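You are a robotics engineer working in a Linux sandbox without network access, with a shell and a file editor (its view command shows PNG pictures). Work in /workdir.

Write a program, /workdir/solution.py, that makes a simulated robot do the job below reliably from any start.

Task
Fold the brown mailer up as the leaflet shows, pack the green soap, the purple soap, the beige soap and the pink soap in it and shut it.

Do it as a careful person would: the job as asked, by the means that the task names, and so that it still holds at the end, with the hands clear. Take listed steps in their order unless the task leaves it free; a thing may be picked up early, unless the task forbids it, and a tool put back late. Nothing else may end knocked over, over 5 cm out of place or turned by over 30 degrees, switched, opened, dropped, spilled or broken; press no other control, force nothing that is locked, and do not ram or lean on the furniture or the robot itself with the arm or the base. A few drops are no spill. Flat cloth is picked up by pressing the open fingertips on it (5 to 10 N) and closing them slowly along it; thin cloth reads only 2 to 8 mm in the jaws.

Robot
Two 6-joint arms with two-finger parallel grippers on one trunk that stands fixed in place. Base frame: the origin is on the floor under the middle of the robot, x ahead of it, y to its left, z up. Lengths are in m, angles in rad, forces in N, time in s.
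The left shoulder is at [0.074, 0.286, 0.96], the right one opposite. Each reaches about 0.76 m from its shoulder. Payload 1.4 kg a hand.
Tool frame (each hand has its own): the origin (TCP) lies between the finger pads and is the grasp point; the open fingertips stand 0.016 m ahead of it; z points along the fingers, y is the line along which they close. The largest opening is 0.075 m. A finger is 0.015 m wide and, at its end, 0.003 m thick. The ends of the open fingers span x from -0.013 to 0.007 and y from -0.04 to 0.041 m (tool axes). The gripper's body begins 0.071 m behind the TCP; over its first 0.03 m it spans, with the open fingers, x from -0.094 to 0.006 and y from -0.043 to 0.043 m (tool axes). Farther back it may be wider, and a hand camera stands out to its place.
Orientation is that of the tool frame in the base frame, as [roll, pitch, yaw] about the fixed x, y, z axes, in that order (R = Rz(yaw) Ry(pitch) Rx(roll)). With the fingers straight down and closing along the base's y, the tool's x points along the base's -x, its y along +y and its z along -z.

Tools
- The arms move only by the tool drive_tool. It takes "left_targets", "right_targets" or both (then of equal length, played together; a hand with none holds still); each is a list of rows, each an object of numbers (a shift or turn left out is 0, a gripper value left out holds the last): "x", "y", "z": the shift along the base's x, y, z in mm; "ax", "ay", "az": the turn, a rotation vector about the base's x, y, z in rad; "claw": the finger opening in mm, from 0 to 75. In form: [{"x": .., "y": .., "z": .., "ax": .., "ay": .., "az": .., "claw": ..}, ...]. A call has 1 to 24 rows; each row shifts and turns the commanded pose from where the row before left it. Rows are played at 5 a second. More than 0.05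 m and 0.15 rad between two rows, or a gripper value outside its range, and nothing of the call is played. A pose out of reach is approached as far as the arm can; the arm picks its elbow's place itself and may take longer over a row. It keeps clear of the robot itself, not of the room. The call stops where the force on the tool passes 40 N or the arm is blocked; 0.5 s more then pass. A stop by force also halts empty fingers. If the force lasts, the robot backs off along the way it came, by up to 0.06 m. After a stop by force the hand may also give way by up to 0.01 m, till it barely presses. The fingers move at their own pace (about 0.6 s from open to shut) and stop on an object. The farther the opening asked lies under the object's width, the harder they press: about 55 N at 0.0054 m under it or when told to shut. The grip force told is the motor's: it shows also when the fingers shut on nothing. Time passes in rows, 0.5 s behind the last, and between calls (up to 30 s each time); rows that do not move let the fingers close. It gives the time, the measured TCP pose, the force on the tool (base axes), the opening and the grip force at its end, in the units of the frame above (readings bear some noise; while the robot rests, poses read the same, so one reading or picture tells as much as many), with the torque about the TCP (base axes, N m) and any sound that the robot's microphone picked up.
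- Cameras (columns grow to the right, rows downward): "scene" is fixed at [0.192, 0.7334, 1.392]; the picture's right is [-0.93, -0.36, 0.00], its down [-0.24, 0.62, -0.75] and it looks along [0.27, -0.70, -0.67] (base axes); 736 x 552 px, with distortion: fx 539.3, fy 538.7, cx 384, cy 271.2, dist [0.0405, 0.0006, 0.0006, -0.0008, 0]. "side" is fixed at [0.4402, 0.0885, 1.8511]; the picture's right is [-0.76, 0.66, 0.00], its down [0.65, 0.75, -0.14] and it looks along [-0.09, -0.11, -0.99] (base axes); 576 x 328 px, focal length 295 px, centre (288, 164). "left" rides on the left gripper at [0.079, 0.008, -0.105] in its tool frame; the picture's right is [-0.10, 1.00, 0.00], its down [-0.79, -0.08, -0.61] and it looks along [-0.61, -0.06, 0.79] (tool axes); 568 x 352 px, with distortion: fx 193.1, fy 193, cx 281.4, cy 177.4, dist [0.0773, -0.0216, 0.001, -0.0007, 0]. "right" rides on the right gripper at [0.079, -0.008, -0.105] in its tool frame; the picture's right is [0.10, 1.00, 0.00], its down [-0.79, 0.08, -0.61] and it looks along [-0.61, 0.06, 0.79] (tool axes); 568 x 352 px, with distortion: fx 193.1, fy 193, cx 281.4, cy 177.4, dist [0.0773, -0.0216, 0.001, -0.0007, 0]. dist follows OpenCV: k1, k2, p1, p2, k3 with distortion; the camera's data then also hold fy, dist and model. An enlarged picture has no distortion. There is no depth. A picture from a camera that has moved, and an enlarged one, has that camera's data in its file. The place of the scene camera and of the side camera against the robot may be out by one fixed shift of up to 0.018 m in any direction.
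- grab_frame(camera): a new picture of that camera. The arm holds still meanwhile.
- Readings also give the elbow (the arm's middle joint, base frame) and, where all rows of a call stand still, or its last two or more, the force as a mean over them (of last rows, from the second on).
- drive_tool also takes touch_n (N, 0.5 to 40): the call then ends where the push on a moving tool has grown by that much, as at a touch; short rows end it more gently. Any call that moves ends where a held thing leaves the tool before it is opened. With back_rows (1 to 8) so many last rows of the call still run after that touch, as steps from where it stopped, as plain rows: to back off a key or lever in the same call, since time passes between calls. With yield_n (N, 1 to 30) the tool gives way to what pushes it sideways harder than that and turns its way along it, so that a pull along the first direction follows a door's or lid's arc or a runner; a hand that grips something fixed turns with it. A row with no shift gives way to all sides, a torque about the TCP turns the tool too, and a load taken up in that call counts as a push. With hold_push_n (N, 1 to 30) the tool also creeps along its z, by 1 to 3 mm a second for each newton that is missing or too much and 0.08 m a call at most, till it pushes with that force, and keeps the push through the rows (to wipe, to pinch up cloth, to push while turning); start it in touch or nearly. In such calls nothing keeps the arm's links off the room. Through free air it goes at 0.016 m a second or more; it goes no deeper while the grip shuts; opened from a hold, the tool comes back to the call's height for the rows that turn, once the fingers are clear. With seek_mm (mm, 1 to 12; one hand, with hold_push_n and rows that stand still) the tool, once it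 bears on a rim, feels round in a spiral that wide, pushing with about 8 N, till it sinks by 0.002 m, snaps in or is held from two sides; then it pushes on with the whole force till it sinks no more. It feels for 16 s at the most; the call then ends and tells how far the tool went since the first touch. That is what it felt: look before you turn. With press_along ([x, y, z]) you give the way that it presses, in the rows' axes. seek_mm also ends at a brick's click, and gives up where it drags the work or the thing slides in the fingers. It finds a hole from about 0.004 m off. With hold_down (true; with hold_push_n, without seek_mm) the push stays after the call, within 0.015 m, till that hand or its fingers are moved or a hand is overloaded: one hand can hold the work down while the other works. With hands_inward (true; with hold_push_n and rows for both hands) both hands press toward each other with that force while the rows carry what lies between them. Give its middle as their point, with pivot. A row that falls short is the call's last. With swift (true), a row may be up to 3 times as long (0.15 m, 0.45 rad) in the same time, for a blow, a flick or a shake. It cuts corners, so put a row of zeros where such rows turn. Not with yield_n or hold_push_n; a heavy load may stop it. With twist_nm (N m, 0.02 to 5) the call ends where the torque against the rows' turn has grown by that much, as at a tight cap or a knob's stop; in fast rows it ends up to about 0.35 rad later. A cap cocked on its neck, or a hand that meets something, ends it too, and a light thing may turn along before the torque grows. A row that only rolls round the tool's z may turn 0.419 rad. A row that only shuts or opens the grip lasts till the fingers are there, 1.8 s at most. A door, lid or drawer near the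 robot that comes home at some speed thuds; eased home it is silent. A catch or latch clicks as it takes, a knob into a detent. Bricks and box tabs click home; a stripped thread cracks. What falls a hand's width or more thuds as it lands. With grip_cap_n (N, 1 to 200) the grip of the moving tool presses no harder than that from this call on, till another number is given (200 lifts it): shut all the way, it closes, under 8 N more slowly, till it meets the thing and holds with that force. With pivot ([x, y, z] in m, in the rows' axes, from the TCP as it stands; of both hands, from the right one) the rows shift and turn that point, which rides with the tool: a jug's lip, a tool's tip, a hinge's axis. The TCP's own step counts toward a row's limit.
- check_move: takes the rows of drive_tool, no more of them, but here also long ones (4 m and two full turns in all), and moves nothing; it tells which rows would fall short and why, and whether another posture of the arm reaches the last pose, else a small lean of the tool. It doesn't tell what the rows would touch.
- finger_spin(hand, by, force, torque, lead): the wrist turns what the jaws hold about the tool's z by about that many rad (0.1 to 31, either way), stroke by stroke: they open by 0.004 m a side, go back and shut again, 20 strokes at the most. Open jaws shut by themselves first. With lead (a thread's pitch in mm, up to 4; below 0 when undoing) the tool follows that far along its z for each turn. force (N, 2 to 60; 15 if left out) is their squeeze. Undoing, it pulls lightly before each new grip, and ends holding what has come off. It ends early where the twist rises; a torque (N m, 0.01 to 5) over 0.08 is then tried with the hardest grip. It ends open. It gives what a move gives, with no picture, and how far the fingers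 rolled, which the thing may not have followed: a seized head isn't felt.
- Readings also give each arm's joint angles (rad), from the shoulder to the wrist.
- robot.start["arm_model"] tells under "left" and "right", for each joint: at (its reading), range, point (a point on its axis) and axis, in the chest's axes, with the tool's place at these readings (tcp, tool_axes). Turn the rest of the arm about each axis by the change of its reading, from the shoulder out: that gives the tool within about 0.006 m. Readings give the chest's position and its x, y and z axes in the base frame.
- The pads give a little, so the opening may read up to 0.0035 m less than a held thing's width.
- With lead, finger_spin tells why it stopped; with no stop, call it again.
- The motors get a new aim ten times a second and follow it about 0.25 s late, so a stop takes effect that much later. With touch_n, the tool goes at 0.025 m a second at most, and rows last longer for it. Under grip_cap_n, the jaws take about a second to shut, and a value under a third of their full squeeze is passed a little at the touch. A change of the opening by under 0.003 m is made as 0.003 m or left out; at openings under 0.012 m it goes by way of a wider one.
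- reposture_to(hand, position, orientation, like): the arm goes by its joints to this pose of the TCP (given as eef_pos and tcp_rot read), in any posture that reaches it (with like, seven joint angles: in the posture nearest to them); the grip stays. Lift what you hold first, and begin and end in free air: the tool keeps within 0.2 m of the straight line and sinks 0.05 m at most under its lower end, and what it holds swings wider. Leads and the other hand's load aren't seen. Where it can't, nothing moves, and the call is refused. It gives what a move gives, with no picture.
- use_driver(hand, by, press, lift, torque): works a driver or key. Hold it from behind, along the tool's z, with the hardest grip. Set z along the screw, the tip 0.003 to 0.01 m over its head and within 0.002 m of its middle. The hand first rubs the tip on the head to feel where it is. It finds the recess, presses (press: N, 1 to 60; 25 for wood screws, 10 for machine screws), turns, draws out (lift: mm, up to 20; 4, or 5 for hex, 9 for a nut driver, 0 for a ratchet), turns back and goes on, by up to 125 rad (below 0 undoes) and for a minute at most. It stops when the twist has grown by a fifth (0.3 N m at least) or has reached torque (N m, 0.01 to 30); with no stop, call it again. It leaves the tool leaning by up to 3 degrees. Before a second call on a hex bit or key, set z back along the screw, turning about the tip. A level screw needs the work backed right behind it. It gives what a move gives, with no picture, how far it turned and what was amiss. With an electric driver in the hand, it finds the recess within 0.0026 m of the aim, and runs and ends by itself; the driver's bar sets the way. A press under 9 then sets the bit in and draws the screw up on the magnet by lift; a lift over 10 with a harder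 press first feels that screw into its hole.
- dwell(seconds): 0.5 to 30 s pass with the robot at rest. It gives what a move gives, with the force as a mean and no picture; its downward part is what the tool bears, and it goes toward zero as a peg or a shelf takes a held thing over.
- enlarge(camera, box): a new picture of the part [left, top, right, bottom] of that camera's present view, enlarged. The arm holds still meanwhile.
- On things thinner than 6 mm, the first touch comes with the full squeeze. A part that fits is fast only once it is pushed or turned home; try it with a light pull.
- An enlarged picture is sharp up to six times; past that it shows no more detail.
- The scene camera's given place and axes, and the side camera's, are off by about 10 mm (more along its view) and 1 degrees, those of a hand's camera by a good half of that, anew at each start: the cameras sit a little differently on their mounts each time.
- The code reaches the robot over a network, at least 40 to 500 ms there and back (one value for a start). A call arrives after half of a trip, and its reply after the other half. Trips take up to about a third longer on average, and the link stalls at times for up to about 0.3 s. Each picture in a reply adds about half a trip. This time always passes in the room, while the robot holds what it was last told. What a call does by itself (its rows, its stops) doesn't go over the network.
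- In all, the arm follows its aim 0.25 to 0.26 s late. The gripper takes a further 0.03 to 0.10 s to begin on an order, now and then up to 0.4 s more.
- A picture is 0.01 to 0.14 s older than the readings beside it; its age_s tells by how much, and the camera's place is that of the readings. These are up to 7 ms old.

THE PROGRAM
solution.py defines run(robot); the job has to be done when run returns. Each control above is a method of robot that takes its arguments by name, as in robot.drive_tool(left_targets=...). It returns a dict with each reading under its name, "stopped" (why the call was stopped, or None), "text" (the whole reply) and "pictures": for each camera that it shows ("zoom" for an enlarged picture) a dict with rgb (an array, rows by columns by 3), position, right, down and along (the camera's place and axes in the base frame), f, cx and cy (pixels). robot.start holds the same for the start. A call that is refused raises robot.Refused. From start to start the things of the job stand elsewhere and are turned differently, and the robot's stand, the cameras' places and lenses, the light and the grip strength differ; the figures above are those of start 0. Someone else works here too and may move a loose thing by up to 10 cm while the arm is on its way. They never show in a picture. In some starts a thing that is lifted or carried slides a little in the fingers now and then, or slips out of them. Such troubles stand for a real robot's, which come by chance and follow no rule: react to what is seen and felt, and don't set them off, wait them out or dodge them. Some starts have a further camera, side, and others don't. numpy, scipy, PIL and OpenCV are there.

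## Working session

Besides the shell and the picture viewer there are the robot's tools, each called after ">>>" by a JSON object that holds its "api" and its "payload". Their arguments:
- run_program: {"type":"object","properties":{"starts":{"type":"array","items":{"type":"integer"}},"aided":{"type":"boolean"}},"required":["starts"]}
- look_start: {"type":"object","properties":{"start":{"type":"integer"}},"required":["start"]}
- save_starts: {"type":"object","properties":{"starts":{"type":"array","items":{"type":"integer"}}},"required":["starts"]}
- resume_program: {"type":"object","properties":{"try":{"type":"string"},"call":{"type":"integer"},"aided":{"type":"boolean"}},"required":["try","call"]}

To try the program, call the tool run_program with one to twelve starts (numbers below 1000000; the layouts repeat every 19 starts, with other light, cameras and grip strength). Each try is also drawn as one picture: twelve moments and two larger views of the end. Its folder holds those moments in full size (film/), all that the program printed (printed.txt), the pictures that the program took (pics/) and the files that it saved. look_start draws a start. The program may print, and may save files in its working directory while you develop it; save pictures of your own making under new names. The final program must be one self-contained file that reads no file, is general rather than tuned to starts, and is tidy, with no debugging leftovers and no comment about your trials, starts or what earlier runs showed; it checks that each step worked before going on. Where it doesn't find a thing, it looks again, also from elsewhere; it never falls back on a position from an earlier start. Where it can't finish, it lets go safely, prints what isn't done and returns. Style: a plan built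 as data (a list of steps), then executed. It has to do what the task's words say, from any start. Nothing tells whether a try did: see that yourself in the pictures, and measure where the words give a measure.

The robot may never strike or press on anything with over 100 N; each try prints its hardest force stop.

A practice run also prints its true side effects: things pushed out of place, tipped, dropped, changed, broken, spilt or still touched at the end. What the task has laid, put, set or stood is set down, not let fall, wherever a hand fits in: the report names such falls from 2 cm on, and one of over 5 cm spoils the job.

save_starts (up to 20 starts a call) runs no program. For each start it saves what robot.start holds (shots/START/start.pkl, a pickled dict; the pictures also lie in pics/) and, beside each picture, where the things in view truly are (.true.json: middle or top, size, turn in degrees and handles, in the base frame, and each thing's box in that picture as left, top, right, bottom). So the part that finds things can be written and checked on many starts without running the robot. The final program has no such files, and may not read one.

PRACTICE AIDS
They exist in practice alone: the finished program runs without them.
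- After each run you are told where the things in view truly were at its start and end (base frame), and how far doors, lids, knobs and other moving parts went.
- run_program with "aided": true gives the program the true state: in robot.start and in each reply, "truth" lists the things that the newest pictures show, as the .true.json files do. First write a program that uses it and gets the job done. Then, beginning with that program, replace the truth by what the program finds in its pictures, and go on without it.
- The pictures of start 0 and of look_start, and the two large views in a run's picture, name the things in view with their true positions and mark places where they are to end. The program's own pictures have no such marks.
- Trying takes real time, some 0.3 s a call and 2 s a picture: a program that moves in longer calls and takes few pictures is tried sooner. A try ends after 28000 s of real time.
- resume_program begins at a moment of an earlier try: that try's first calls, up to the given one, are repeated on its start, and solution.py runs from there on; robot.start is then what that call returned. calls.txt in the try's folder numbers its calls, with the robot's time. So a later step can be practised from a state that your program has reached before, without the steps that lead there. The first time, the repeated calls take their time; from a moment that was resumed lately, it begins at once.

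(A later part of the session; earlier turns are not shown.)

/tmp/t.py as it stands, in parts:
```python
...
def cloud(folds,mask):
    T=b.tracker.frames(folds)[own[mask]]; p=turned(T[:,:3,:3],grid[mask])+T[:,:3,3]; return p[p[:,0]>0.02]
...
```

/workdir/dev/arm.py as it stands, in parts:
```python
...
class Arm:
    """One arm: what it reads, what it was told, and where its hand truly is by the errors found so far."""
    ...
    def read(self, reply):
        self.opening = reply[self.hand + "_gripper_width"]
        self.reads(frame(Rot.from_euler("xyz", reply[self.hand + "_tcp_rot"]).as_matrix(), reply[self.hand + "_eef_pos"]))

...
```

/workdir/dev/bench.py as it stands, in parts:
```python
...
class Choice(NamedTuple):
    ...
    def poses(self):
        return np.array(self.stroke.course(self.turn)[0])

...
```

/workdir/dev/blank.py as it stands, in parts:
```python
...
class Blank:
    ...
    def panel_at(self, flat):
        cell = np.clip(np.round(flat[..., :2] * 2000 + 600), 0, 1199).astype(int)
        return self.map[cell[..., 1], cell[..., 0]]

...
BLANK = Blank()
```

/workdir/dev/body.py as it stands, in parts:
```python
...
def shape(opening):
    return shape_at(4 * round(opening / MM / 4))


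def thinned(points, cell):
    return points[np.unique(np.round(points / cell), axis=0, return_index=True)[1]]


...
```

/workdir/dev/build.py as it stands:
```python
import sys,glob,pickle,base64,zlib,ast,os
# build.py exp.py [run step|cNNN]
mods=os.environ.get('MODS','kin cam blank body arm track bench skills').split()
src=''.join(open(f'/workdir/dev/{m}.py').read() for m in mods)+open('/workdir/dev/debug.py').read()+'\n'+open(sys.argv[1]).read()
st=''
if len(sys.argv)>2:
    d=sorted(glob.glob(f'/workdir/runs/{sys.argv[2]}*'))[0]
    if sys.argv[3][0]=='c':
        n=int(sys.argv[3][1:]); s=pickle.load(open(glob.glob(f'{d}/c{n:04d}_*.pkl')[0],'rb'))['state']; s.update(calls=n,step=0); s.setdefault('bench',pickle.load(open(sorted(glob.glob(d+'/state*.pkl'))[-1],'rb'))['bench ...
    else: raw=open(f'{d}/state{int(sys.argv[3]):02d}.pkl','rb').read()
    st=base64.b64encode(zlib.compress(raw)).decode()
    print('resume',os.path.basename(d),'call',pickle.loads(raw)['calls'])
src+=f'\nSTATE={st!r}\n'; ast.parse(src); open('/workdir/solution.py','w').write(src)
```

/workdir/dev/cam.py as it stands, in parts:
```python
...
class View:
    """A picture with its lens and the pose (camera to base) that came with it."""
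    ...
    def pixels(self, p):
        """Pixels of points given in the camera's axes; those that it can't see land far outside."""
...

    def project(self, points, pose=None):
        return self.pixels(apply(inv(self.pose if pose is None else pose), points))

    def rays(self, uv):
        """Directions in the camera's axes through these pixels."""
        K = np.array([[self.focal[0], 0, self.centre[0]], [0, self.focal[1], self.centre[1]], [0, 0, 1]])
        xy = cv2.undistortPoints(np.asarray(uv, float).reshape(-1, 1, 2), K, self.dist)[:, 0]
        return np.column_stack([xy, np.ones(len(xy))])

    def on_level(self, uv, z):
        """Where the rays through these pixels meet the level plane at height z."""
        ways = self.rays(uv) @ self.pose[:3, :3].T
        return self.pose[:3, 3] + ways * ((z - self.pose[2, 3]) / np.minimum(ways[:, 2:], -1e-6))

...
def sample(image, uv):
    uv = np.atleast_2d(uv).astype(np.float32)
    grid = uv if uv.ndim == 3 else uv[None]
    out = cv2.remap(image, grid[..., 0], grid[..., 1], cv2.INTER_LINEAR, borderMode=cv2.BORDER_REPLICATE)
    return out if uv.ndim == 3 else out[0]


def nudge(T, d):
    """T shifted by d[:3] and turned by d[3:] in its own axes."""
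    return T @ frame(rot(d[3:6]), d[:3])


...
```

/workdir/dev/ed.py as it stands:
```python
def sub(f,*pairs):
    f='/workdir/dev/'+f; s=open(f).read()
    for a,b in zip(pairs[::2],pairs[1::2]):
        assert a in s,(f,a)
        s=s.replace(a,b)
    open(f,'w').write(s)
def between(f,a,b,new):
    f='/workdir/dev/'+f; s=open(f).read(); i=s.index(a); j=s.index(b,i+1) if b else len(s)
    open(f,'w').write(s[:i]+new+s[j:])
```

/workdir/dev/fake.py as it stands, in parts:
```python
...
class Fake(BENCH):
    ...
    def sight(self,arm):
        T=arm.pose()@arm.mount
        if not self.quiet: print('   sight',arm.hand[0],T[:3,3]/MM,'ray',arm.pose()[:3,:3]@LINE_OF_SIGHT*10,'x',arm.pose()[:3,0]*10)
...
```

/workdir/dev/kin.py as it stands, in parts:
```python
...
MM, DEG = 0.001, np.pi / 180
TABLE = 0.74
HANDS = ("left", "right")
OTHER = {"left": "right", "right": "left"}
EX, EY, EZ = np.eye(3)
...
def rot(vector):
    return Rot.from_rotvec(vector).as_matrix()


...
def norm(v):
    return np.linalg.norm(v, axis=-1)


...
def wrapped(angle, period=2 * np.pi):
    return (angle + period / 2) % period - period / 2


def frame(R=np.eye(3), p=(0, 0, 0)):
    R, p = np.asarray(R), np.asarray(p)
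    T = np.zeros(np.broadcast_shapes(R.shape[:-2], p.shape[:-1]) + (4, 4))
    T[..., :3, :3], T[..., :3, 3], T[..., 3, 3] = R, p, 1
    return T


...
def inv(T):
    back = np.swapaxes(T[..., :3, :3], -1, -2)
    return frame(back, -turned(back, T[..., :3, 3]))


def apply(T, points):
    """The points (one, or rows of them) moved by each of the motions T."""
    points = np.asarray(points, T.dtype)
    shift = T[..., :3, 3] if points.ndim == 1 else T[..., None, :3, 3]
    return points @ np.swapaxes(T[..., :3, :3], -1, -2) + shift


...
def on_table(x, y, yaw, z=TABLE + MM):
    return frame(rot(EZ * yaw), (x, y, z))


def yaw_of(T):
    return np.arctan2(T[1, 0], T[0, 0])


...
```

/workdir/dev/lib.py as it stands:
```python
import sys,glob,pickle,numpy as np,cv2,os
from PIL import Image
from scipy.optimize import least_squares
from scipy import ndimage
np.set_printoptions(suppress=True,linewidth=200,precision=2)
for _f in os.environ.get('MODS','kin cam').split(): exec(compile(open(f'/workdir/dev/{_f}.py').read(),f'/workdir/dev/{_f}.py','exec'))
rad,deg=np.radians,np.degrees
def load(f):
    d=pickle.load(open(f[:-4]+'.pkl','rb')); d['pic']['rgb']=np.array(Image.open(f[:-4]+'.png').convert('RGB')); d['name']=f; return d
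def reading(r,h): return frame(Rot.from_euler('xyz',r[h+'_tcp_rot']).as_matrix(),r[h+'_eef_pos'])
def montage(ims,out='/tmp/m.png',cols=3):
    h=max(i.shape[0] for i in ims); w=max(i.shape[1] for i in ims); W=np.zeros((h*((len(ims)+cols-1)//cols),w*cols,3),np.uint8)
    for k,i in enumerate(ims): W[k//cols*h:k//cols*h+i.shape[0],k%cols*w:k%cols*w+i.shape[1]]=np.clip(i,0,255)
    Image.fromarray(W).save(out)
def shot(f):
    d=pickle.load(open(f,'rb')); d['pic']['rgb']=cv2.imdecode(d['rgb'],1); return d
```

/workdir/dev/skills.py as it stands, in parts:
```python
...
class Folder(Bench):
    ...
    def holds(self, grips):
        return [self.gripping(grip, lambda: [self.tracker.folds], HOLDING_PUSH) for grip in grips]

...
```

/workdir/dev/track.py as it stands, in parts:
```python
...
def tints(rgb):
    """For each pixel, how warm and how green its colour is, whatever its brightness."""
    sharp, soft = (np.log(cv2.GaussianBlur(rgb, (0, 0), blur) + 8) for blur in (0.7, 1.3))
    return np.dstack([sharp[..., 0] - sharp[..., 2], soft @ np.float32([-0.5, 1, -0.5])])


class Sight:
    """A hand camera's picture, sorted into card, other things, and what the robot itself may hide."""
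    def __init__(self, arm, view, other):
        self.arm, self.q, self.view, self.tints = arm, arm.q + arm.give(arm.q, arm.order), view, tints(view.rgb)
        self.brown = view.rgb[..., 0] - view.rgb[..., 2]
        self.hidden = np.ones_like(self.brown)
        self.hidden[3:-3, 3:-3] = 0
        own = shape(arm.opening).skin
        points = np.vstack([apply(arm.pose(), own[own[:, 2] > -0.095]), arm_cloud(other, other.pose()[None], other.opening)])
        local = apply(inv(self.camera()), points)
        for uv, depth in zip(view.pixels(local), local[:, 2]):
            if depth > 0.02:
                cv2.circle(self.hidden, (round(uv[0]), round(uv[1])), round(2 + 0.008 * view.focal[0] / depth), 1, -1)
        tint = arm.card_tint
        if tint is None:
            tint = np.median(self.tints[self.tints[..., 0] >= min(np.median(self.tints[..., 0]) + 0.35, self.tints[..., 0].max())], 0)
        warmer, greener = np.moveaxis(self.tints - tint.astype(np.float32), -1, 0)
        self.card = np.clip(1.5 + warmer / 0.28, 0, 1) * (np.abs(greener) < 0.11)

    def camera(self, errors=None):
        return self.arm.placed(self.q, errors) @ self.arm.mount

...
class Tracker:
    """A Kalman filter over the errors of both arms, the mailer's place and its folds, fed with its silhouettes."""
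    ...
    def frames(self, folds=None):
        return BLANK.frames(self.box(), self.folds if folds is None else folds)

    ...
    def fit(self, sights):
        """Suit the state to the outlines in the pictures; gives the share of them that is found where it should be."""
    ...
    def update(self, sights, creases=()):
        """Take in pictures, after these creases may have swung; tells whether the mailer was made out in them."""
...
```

View /tmp/m.png

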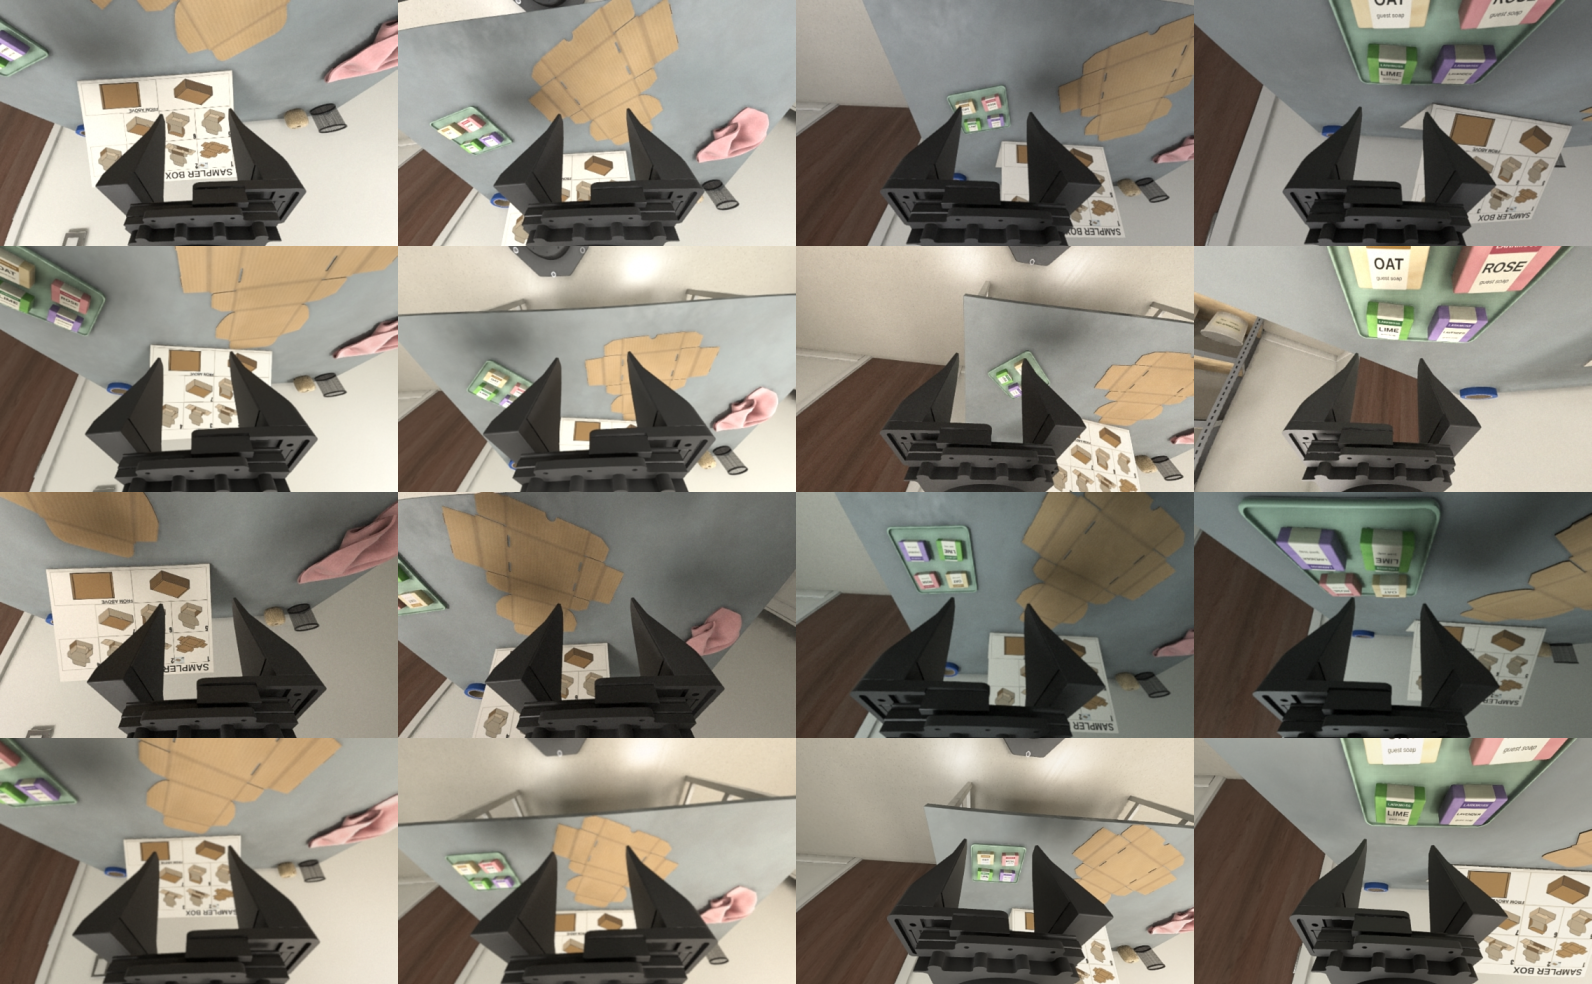

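```bash
cd /workdir; cat > /tmp/s.py <<'EOF'
import sys,os,json; sys.path.insert(0,'/workdir/dev'); os.environ.setdefault('MODS','kin cam blank body arm track bench skills')
from lib import *
ims=[]
for s in (0,1,6,7,12,13,15):
    fs=sorted(glob.glob(f'runs/061_start{s}/c0*.pkl'))
    d=shot(fs[9]); v=View(d['pic']); t=tints(v.rgb); m=[x for x in d['truth'] if x['name']=='brown mailer'][0]
    uv=v.project(np.array(m['centre'])+np.random.default_rng(0).normal(0,0.02,(200,3))*[1,1,0]); card=np.median(sample(t,uv[v.holds(uv)]),0); cb=np.median(sample(v.rgb,uv[v.holds(uv)]),0)
    tr=[x for x in shot(fs[10])['truth'] if x['name'].endswith('soap')]; mid=np.mean([x['centre'] for x in tr],0)
    uv=v.project((mid+np.array(m['centre']))/2+[0,-0.06,0]+np.random.default_rng(0).normal(0,0.05,(400,3))*[1,0.2,0]); table=np.median(sample(t,uv[v.holds(uv)]),0)
    print(s,'card',card,cb.round(),'table-card',table-card)
    for k in (10,12):
        d=shot(fs[k]); v=View(d['pic']); t=tints(v.rgb)-card
        uv=v.project(np.array([x['centre'] for x in tr])); c=uv.mean(0); h=np.ptp(uv,axis=0).max()*1.05
        crop=lambda im: cv2.warpAffine(im,np.array([[110/h,0,110-c[0]*110/h],[0,110/h,110-c[1]*110/h]]),(220,220))
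        T=crop(t.astype(np.float32)); ims.append(crop(v.rgb))
        H=np.zeros((220,220,3)); 
        for (a,b),col in zip(T.reshape(-1,2),ims[-1].reshape(-1,3)):
            x,y=int(150+a*100),int(110-b*150)
            if 0<=x<220 and 0<=y<220: H[y,x]=np.maximum(H[y,x],col)
        H[110,::10]=255; H[::15,150]=255
        ims.append(H)
montage(ims,cols=8)
EOF
python3 /tmp/s.py
```

```text
0 card [0.42 0.05] [157. 133. 100.] table-card [-0.43 -0.04]
1 card [0.49 0.08] [178. 151. 107.] table-card [-0.44 -0.04]
6 card [0.47 0.05] [218. 181. 134.] table-card [-0.42 -0.03]
7 card [0.38 0.07] [205. 181. 137.] table-card [-0.41 -0.03]
12 card [0.42 0.08] [87. 75. 54.] table-card [-0.5  -0.03]
13 card [0.46 0.05] [164. 137. 101.] table-card [-0.44 -0.04]
15 card [0.46 0.06] [221. 186. 137.] table-card [-0.34 -0.02]
```

View /tmp/m.png

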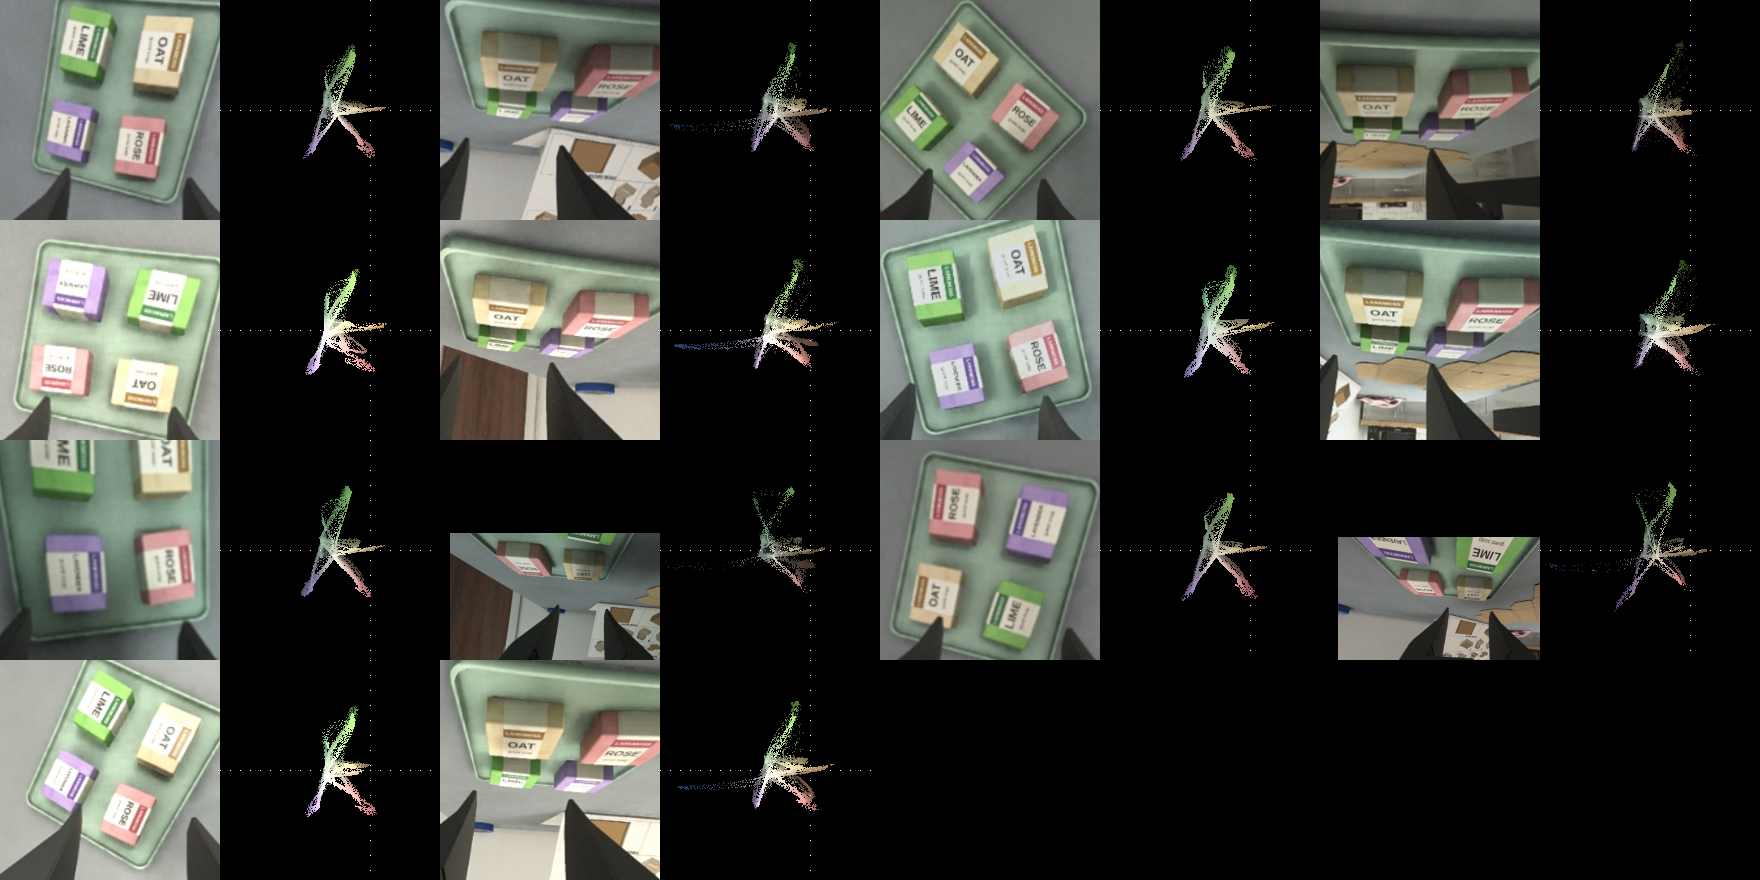

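```bash
cd /workdir; cat > dev/table.py <<'EOF'


# ---------------------------------------------------------------- finding the things on the table

MAP_CELL = 5 * MM
MAP = np.stack(np.meshgrid(np.arange(0.05, 0.95, MAP_CELL), np.arange(-0.6, 0.75, MAP_CELL), [TABLE], indexing="ij"), -1)[:, :, 0]
SOAP = np.array([52, 40, 20]) * MM
SOAP_BAND, ON_TRAY = 28 * MM, TABLE + 14 * MM
WHITE, TRAY_TINT = np.array([-0.37, 0]), np.array([-0.07, 0.12])
SOAP_TINTS = {"green soap": (0.18, 0.38), "purple soap": (-0.25, -0.29), "beige soap": (0.25, 0), "pink soap": (0.37, -0.27)}
ANYWHERE, NEARBY, IN_HAND = np.array([[16, 16, 0, 0, 0, 900], [8, 8, 3, 0, 0, 100], [2, 7, 7, 200, 30, 30]]) * 1e-3


def box_skin(size, pitch):
    """Points on a box's faces, and the faces' normals there."""
    ticks = [(np.arange(count) + 0.5) / count - 0.5 for count in np.round(size / pitch).astype(int)]
    faces = [(np.stack(np.meshgrid(*ticks[:i], [side / 2], *ticks[i + 1:]), -1).reshape(-1, 3) * size, side * np.eye(3)[i])
             for i in range(3) for side in (1, -1)]
    return np.vstack([points for points, _ in faces]), np.vstack([normal + 0 * points for points, normal in faces])


SOAP_SKIN, SOAP_NORMALS = box_skin(SOAP, 4 * MM)


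def from_above(sight, image):
    """A picture as it would lie on the table, and which cells of that map are in view."""
    uv = sight.view.project(MAP.reshape(-1, 3), sight.camera()).reshape(*MAP.shape[:2], 2)
    return sample(image, uv), sample(sight.hidden, uv) < 0.1


def largest(mask):
    """The cells of the convex hull round the mask's largest patch."""
    count, patches, stats, _ = cv2.connectedComponentsWithStats(cv2.morphologyEx(mask.astype(np.uint8), cv2.MORPH_OPEN, np.ones((2, 2))))
    hull = np.zeros(mask.shape, np.uint8)
    if count > 1:
        cells = np.argwhere(patches == 1 + stats[1:, cv2.CC_STAT_AREA].argmax())
        cv2.fillConvexPoly(hull, cv2.convexHull(np.int32(cells[:, ::-1])), 1)
    return hull > 0


def fence(area, heights):
    """Points along the rim of an area of the map, at these heights above the table."""
    rim = thinned(MAP[area & ~ndimage.binary_erosion(area)], 8 * MM)
    return np.vstack([rim + height * EZ for height in heights])


def find_blank(sights):
    """The place of the flat blank that covers most card in the pictures."""
    gain = sum((2 * card - 1) * seen for card, seen in (from_above(sight, sight.card) for sight in sights))
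    around = np.stack(np.meshgrid(*[np.arange(-56, 57) * MAP_CELL] * 2, [0], indexing="ij"), -1)[:, :, 0]
    found = []
    for yaw in np.arange(-270, 90, 4) * DEG:
        covered = cv2.filter2D(np.float32(gain), -1, np.float32(BLANK.panel_at(around @ rot(EZ * yaw)) >= 0), borderType=cv2.BORDER_CONSTANT)
        found.append((covered.max(), *MAP.reshape(-1, 3)[covered.argmax(), :2], yaw))
    return max(found)[1:]


def find_leaflet(sight, beyond):
    """The area of the map that the leaflet hides: the large white patch beyond this x."""
    (bright, seen), (card, _) = from_above(sight, sight.view.rgb[..., 0]), from_above(sight, sight.card)
    seen &= (MAP[..., 0] > beyond) & (np.abs(MAP[..., 1] - 0.17) < 0.37) & (card < 0.7)
    level, _ = cv2.threshold(np.uint8(bright[seen]), 0, 1, cv2.THRESH_OTSU)
    return largest(cv2.morphologyEx(np.uint8(seen & (bright > level)), cv2.MORPH_CLOSE, np.ones((2, 2))))


def find_tray(sights):
    views = [from_above(sight, coloured(sight, TRAY_TINT, 0.5)) for sight in sights]
    return largest(np.any([(green > 0.6) & seen for green, seen in views], 0))


def coloured(sight, tint, strict=1.5):
    """How far each pixel has this tint, which is reckoned from white."""
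    along, aside = np.moveaxis((sight.tints - sight.card_tint - WHITE) @ [[tint[0], -tint[1]], [tint[1], tint[0]]] / np.dot(tint, tint), -1, 0)
    return np.float32(np.clip(3 * (along - strict * np.abs(aside)) - 0.6, 0, 1))


def fit_soap(sight, name, pose, spread):
    """The pose near this one in which the soap's coloured ends and white band suit the picture, and how well they do."""
    gain = (2 * coloured(sight, SOAP_TINTS[name]) - 1) * (1 - sight.hidden)
    part = np.sign(SOAP_SKIN[:, 0]) * (np.abs(SOAP_SKIN[:, 0]) > SOAP_BAND / 2)
    random, best = np.random.default_rng(0), np.zeros(6)
    for scale in (1, 0.6, 0.4, 0.25, 0.15, 0.1, 0.05):
        tried = best + random.normal(size=(int(100 + 400 * scale), 6)) * spread * scale
        tried[0] = best
        T = np.float32(inv(sight.camera()) @ pose @ frame(rot(tried[:, 3:]), tried[:, :3]))
        points = apply(T, SOAP_SKIN)
        area = np.maximum(-(apply(frame(T[:, :3, :3]), SOAP_NORMALS) * points).sum(-1), 0) / np.maximum(points[..., 2], 0.02) ** 3
        suits = area * sample(gain, sight.view.pixels(points)) * np.where(part, 1, -0.7)
        i = np.argmax(suits.sum(1) / area.sum(1).mean() - 0.01 * ((tried / np.maximum(spread, 1e-9)) ** 2).sum(1))
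        best = tried[i]
    return nudge(pose, best), min(suits[i, part == k].sum() / area[i, part == k].sum() / (1 if k else 0.7) for k in (-1, 0, 1))


def find_soap(sight, name, known):
    """The soap's pose by this picture, or None: where it was known to be, else at one of the patches of its colour."""
    if known is not None:
        pose, quality = fit_soap(sight, name, known, NEARBY)
        if quality > 0.3:
            return pose
    _, _, stats, middles = cv2.connectedComponentsWithStats(np.uint8(coloured(sight, SOAP_TINTS[name]) * (1 - sight.hidden) > 0.7))
    places = sight.view.on_level(middles, ON_TRAY, sight.camera())
    areas = stats[:, cv2.CC_STAT_AREA] * (norm(places - sight.camera()[:3, 3]) / sight.view.focal[0]) ** 2
    seeds = np.nonzero((areas > 1e-4) & (areas < 6e-3) & (norm(places - sight.camera()[:3, 3]) < 0.5))[0]
    found = [fit_soap(sight, name, frame(p=places[i]), ANYWHERE) for i in seeds[np.argsort(np.abs(np.log(areas[seeds] / 8e-4)))][:8]]
    pose, quality = max(found, key=lambda fit: fit[1], default=(None, 0))
    return pose if quality > 0.3 else None
EOF
cat > /tmp/p.py <<'EOF'
exec(open('dev/ed.py').read())
sub('cam.py','''    def project(self, points, pose=None):
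        return self.pixels(apply(inv(self.pose if pose is None else pose), points))''','''    def project(self, points, pose):
        return self.pixels(apply(inv(pose), points))''',
'''    def rays(self, uv):
        """Directions in the camera's axes through these pixels."""
''','''    def on_level(self, uv, z, pose):
        """Where the rays through these pixels meet the level plane at height z."""
''',
'''        return np.column_stack([xy, np.ones(len(xy))])

    def on_level(self, uv, z):
        """Where the rays through these pixels meet the level plane at height z."""
        ways = self.rays(uv) @ self.pose[:3, :3].T
        return self.pose[:3, 3] + ways * ((z - self.pose[2, 3]) / np.minimum(ways[:, 2:], -1e-6))''',
'''        ways = np.column_stack([xy, np.ones(len(xy))]) @ pose[:3, :3].T
        return pose[:3, 3] + ways * ((z - pose[2, 3]) / np.minimum(ways[:, 2:], -1e-6))''')
sub('track.py','''        tint = arm.card_tint
        if tint is None:
            tint = np.median(self.tints[self.tints[..., 0] >= min(np.median(self.tints[..., 0]) + 0.35, self.tints[..., 0].max())], 0)
        warmer, greener = np.moveaxis(self.tints - tint.astype(np.float32), -1, 0)
''','''        self.card_tint = self.warmest() if arm.card_tint is None else arm.card_tint
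        warmer, greener = np.moveaxis(self.tints - np.float32(self.card_tint), -1, 0)
''','''    def camera(self, errors=None):''','''    def warmest(self):
        """The tint of the warm patches on the table, before it is known where the card lies."""
        tint, seen = from_above(self, self.tints)
        tint = tint[seen & (np.abs(MAP[..., :2] - (0.45, 0.15)) < (0.25, 0.4)).all(-1)]
        return np.median(tint[tint[:, 0] >= min(np.quantile(tint[:, 0], 0.2) + 0.33, tint[:, 0].max())], 0)

    def camera(self, errors=None):''')
for f in ('build.py','fake.py'): sub(f,'track bench','track table bench')
EOF
python3 /tmp/p.py
cat > /tmp/s.py <<'EOF'
import sys,os,json,copy,time; sys.path.insert(0,'/workdir/dev'); os.environ.setdefault('MODS','kin cam blank body arm track table')
from lib import *
ims=[]; np.set_printoptions(precision=1)
def sights_of(fs,arms,tr):
    out=[]
    for f in fs:
        d=shot(f)
        for h in HANDS:
            keep={k:getattr(arms[h],k) for k in ('errors','card_tint') if hasattr(arms[h],k)}; arms[h].__dict__.update(copy.deepcopy(d['state']['arms'][h])); arms[h].__dict__.update(keep)
        out.append(Sight(arms[d['hand']],View(d['pic']),arms[OTHER[d['hand']]]))
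    return out,d
for s in (0,1,6,7,12,13,15):
    fs=sorted(glob.glob(f'runs/061_start{s}/c0*.pkl')); arms={h:Arm.__new__(Arm) for h in HANDS}
    sights_of(fs[5:6],arms,None); tr=Tracker(arms); t0=time.time()
    S,d=sights_of(fs[8:10],arms,tr); tr.place[:]=find_blank(S); p0=tr.place.copy(); ok=tr.update(S); sh=tr.share
    m=[x for x in d['truth'] if x['name']=='brown mailer'][0]; true=np.r_[m['centre'][:2],m['yaw']*DEG]
    B,_=sights_of(fs[6:8],arms,tr); ok2=tr.update(B)
    print(s,'blank',(p0-true)*[1e3,1e3,1/DEG],(tr.place-true)*[1e3,1e3,1/DEG],f'{sh:.2f} {tr.share:.2f}',[np.round(x.card_tint-x.arm.card_tint,2).tolist() for x in S],f'{time.time()-t0:.1f}s')
    edge=BLANK.cloud(tr.frames())[:,0].min(); leaf=find_leaflet(B[0],edge+0.28); tray=find_tray(S+B)
    im=np.zeros((*MAP.shape[:2],3),np.float32)
    for x in (B[1],S[1],S[0],B[0]):
        a,seen=from_above(x,x.view.rgb); im[seen]=a[seen]
    W,d=sights_of(fs[10:11],arms,tr); tray2=find_tray(W)
    for mk,c in ((leaf,(255,0,0)),(tray,(0,0,255)),(tray2,(255,255,0))): im[mk&~ndimage.binary_erosion(mk)]=c
    im[int((edge-0.05)/MAP_CELL),::3]=(0,255,0); ims.append(cv2.resize(im[::-1,::-1],None,fx=1.45,fy=1.45))
    truth={x['name']:x for x in d['truth']}; o='   '; poses={}; t0=time.time()
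    for n in SOAP_TINTS:
        P=poses[n]=find_soap(W[0],n,None)
        o+=f' {n[:3]} '+('None' if P is None else f"{(P[:2,3]-truth[n]['centre'][:2])/MM} {wrapped(yaw_of(P)-truth[n]['yaw']*DEG,np.pi)/DEG:.0f} q{fit_soap(W[0],n,P,0*NEARBY)[1]:.2f}")
    for k,n in ((11,'green soap'),(12,'beige soap')):
        C,_=sights_of(fs[k:k+1],arms,tr)
        if poses[n] is not None:
            P,q=fit_soap(C[0],n,poses[n],NEARBY); o+=f" | {(P[:3,3]-truth[n]['centre'])/MM} {wrapped(yaw_of(P)-truth[n]['yaw']*DEG,np.pi)/DEG:.0f} q{q:.2f}"
    print(o,f'{time.time()-t0:.1f}s')
montage(ims,cols=4)
EOF
python3 /tmp/s.py
```

```text
0 blank [-24. -14.  -6.] [ 8.9 -3.1  1.2] 0.99 0.97 [[0.0, -0.0], [-0.0, 0.0]] 1.0s
    gre [18.6  6.1] 1 q0.76 pur [19.7  7.3] 2 q0.59 bei [18.7  3.8] 2 q0.58 pin [16.7  4.7] 1 q0.58 | [18.7  2.7  1.4] 2 q0.94 | [17.8  2.4  0.2] 2 q0.67 1.1s
1 blank [-2. 13.  1.] [-3.6  0.5  0. ] 0.99 0.98 [[-0.0, 0.0], [-0.0, -0.0]] 0.8s
    gre [-5.8 -1.1] 0 q0.77 pur [-6.4 -1.5] 0 q0.60 bei [-5.1 -2.3] -0 q0.57 pin [-6.7 -1.8] -0 q0.60 | [-4.  -0.8 -0.2] 1 q0.90 | [-4.5 -0.1 -3. ] 1 q0.75 0.9s
6 blank [21. -6.  1.] [-1.1 -3.  -0.7] 0.98 0.99 [[-0.0, -0.0], [-0.0, -0.0]] 1.1s
    gre [-2.8 -9.9] 0 q0.90 pur [-2.9 -9.3] 2 q0.60 bei None pin None | [-2.3 -6.8  2.1] 0 q0.94 0.9s
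7 blank [-26.  17.   1.] [ 7.7 -8.5  1.1] 0.99 0.95 [[0.0, 0.0], [0.0, 0.0]] 1.2s
    gre [11.1  2.4] 1 q0.80 pur [10.8  0.7] 1 q0.53 bei None pin None | [15.9 -2.   1.5] 2 q0.92 1.1s
12 blank [-16. -14.  -2.] [ 8.2 -4.3  0.8] 0.98 0.97 [[0.0, 0.0], [0.0, 0.0]] 0.9s
    gre [15.1  3.4] -0 q0.83 pur [14.8  1.9] 1 q0.64 bei [16.8  5.5] 1 q0.62 pin [17.   2.8] -0 q0.67 | [12.  -0.1 -0.3] 1 q0.90 | [13.6  0.8 -2.3] 3 q0.82 1.0s
13 blank [13. 16.  2.] [-2.1 -1.8 -0.7] 0.98 0.99 [[-0.0, -0.0], [-0.0, -0.0]] 0.8s
    gre [-8.7  1.7] -0 q0.93 pur [-9.   2.5] 1 q0.61 bei None pin [-9.6  2.4] 1 q0.64 | [-6.7 -3.3 -0.4] -0 q0.87 0.8s
15 blank [-12.  -7.   1.] [ 7.5 -1.3  0.3] 0.98 0.98 [[-0.0, 0.0], [-0.0, -0.0]] 0.9s
    gre [3.9 2.1] -1 q0.82 pur [3.9 1.5] -0 q0.48 bei None pin None | [ 3.1 -0.6  0.5] 0 q0.92 0.6s
```

```bash
cd /workdir; cat > /tmp/s2.py <<'EOF'
exec(open('/tmp/s.py').read().split('for s in (0,1,6')[0])
for s in (0,6,7,13,15):
    fs=sorted(glob.glob(f'runs/061_start{s}/c0*.pkl')); arms={h:Arm.__new__(Arm) for h in HANDS}
    sights_of(fs[5:6],arms,None); tr=Tracker(arms)
    S,d=sights_of(fs[8:10],arms,tr); tr.place[:]=find_blank(S); tr.update(S)
    W,d=sights_of(fs[10:11],arms,tr); W=W[0]; truth={x['name']:x for x in d['truth']}
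    off=find_soap(W,'green soap',None)[:3,3]-truth['green soap']['centre']; o=str(s)
    for n in ('beige soap','pink soap'):
        P=on_table(*(truth[n]['centre']+off)[:2],truth[n]['yaw']*DEG,ON_TRAY)
        for sel in ((SOAP_NORMALS[:,2]>0)&(np.abs(np.abs(SOAP_SKIN[:,0])-0.02)<0.003),(SOAP_NORMALS[:,2]>0)&(np.abs(SOAP_SKIN[:,0])<0.01)):
            uv=W.view.project(apply(P,SOAP_SKIN[sel]),W.camera()); o+=f' {np.median(sample(W.view.rgb,uv),0).astype(int)}{np.round(100*(np.median(sample(W.tints,uv),0)-W.card_tint-WHITE)).astype(int)}'
    print(o)
EOF
python3 /tmp/s2.py
```

```text
0 [227 210 173][21  1] [231 220 205][ 3 -3] [210 149 149][ 26 -21] [212 198 187][ 4 -3]
6 [254 253 202][12  4] [249 244 221][ 0 -3] [254 216 207][ 10 -11] [254 253 249][-6 -5]
7 [217 221 201][ 5 -2] [215 218 208][-2 -6] [212 180 176][ 16 -14] [214 210 207][-1 -6]
13 [203 182 145][22  0] [196 186 170][ 4 -3] [197 137 135][ 27 -21] [194 186 171][ 4 -3]
15 [254 254 213][8 2] [252 246 227][-5 -5] [254 197 189][ 19 -16] [241 215 202][-2 -5]
```

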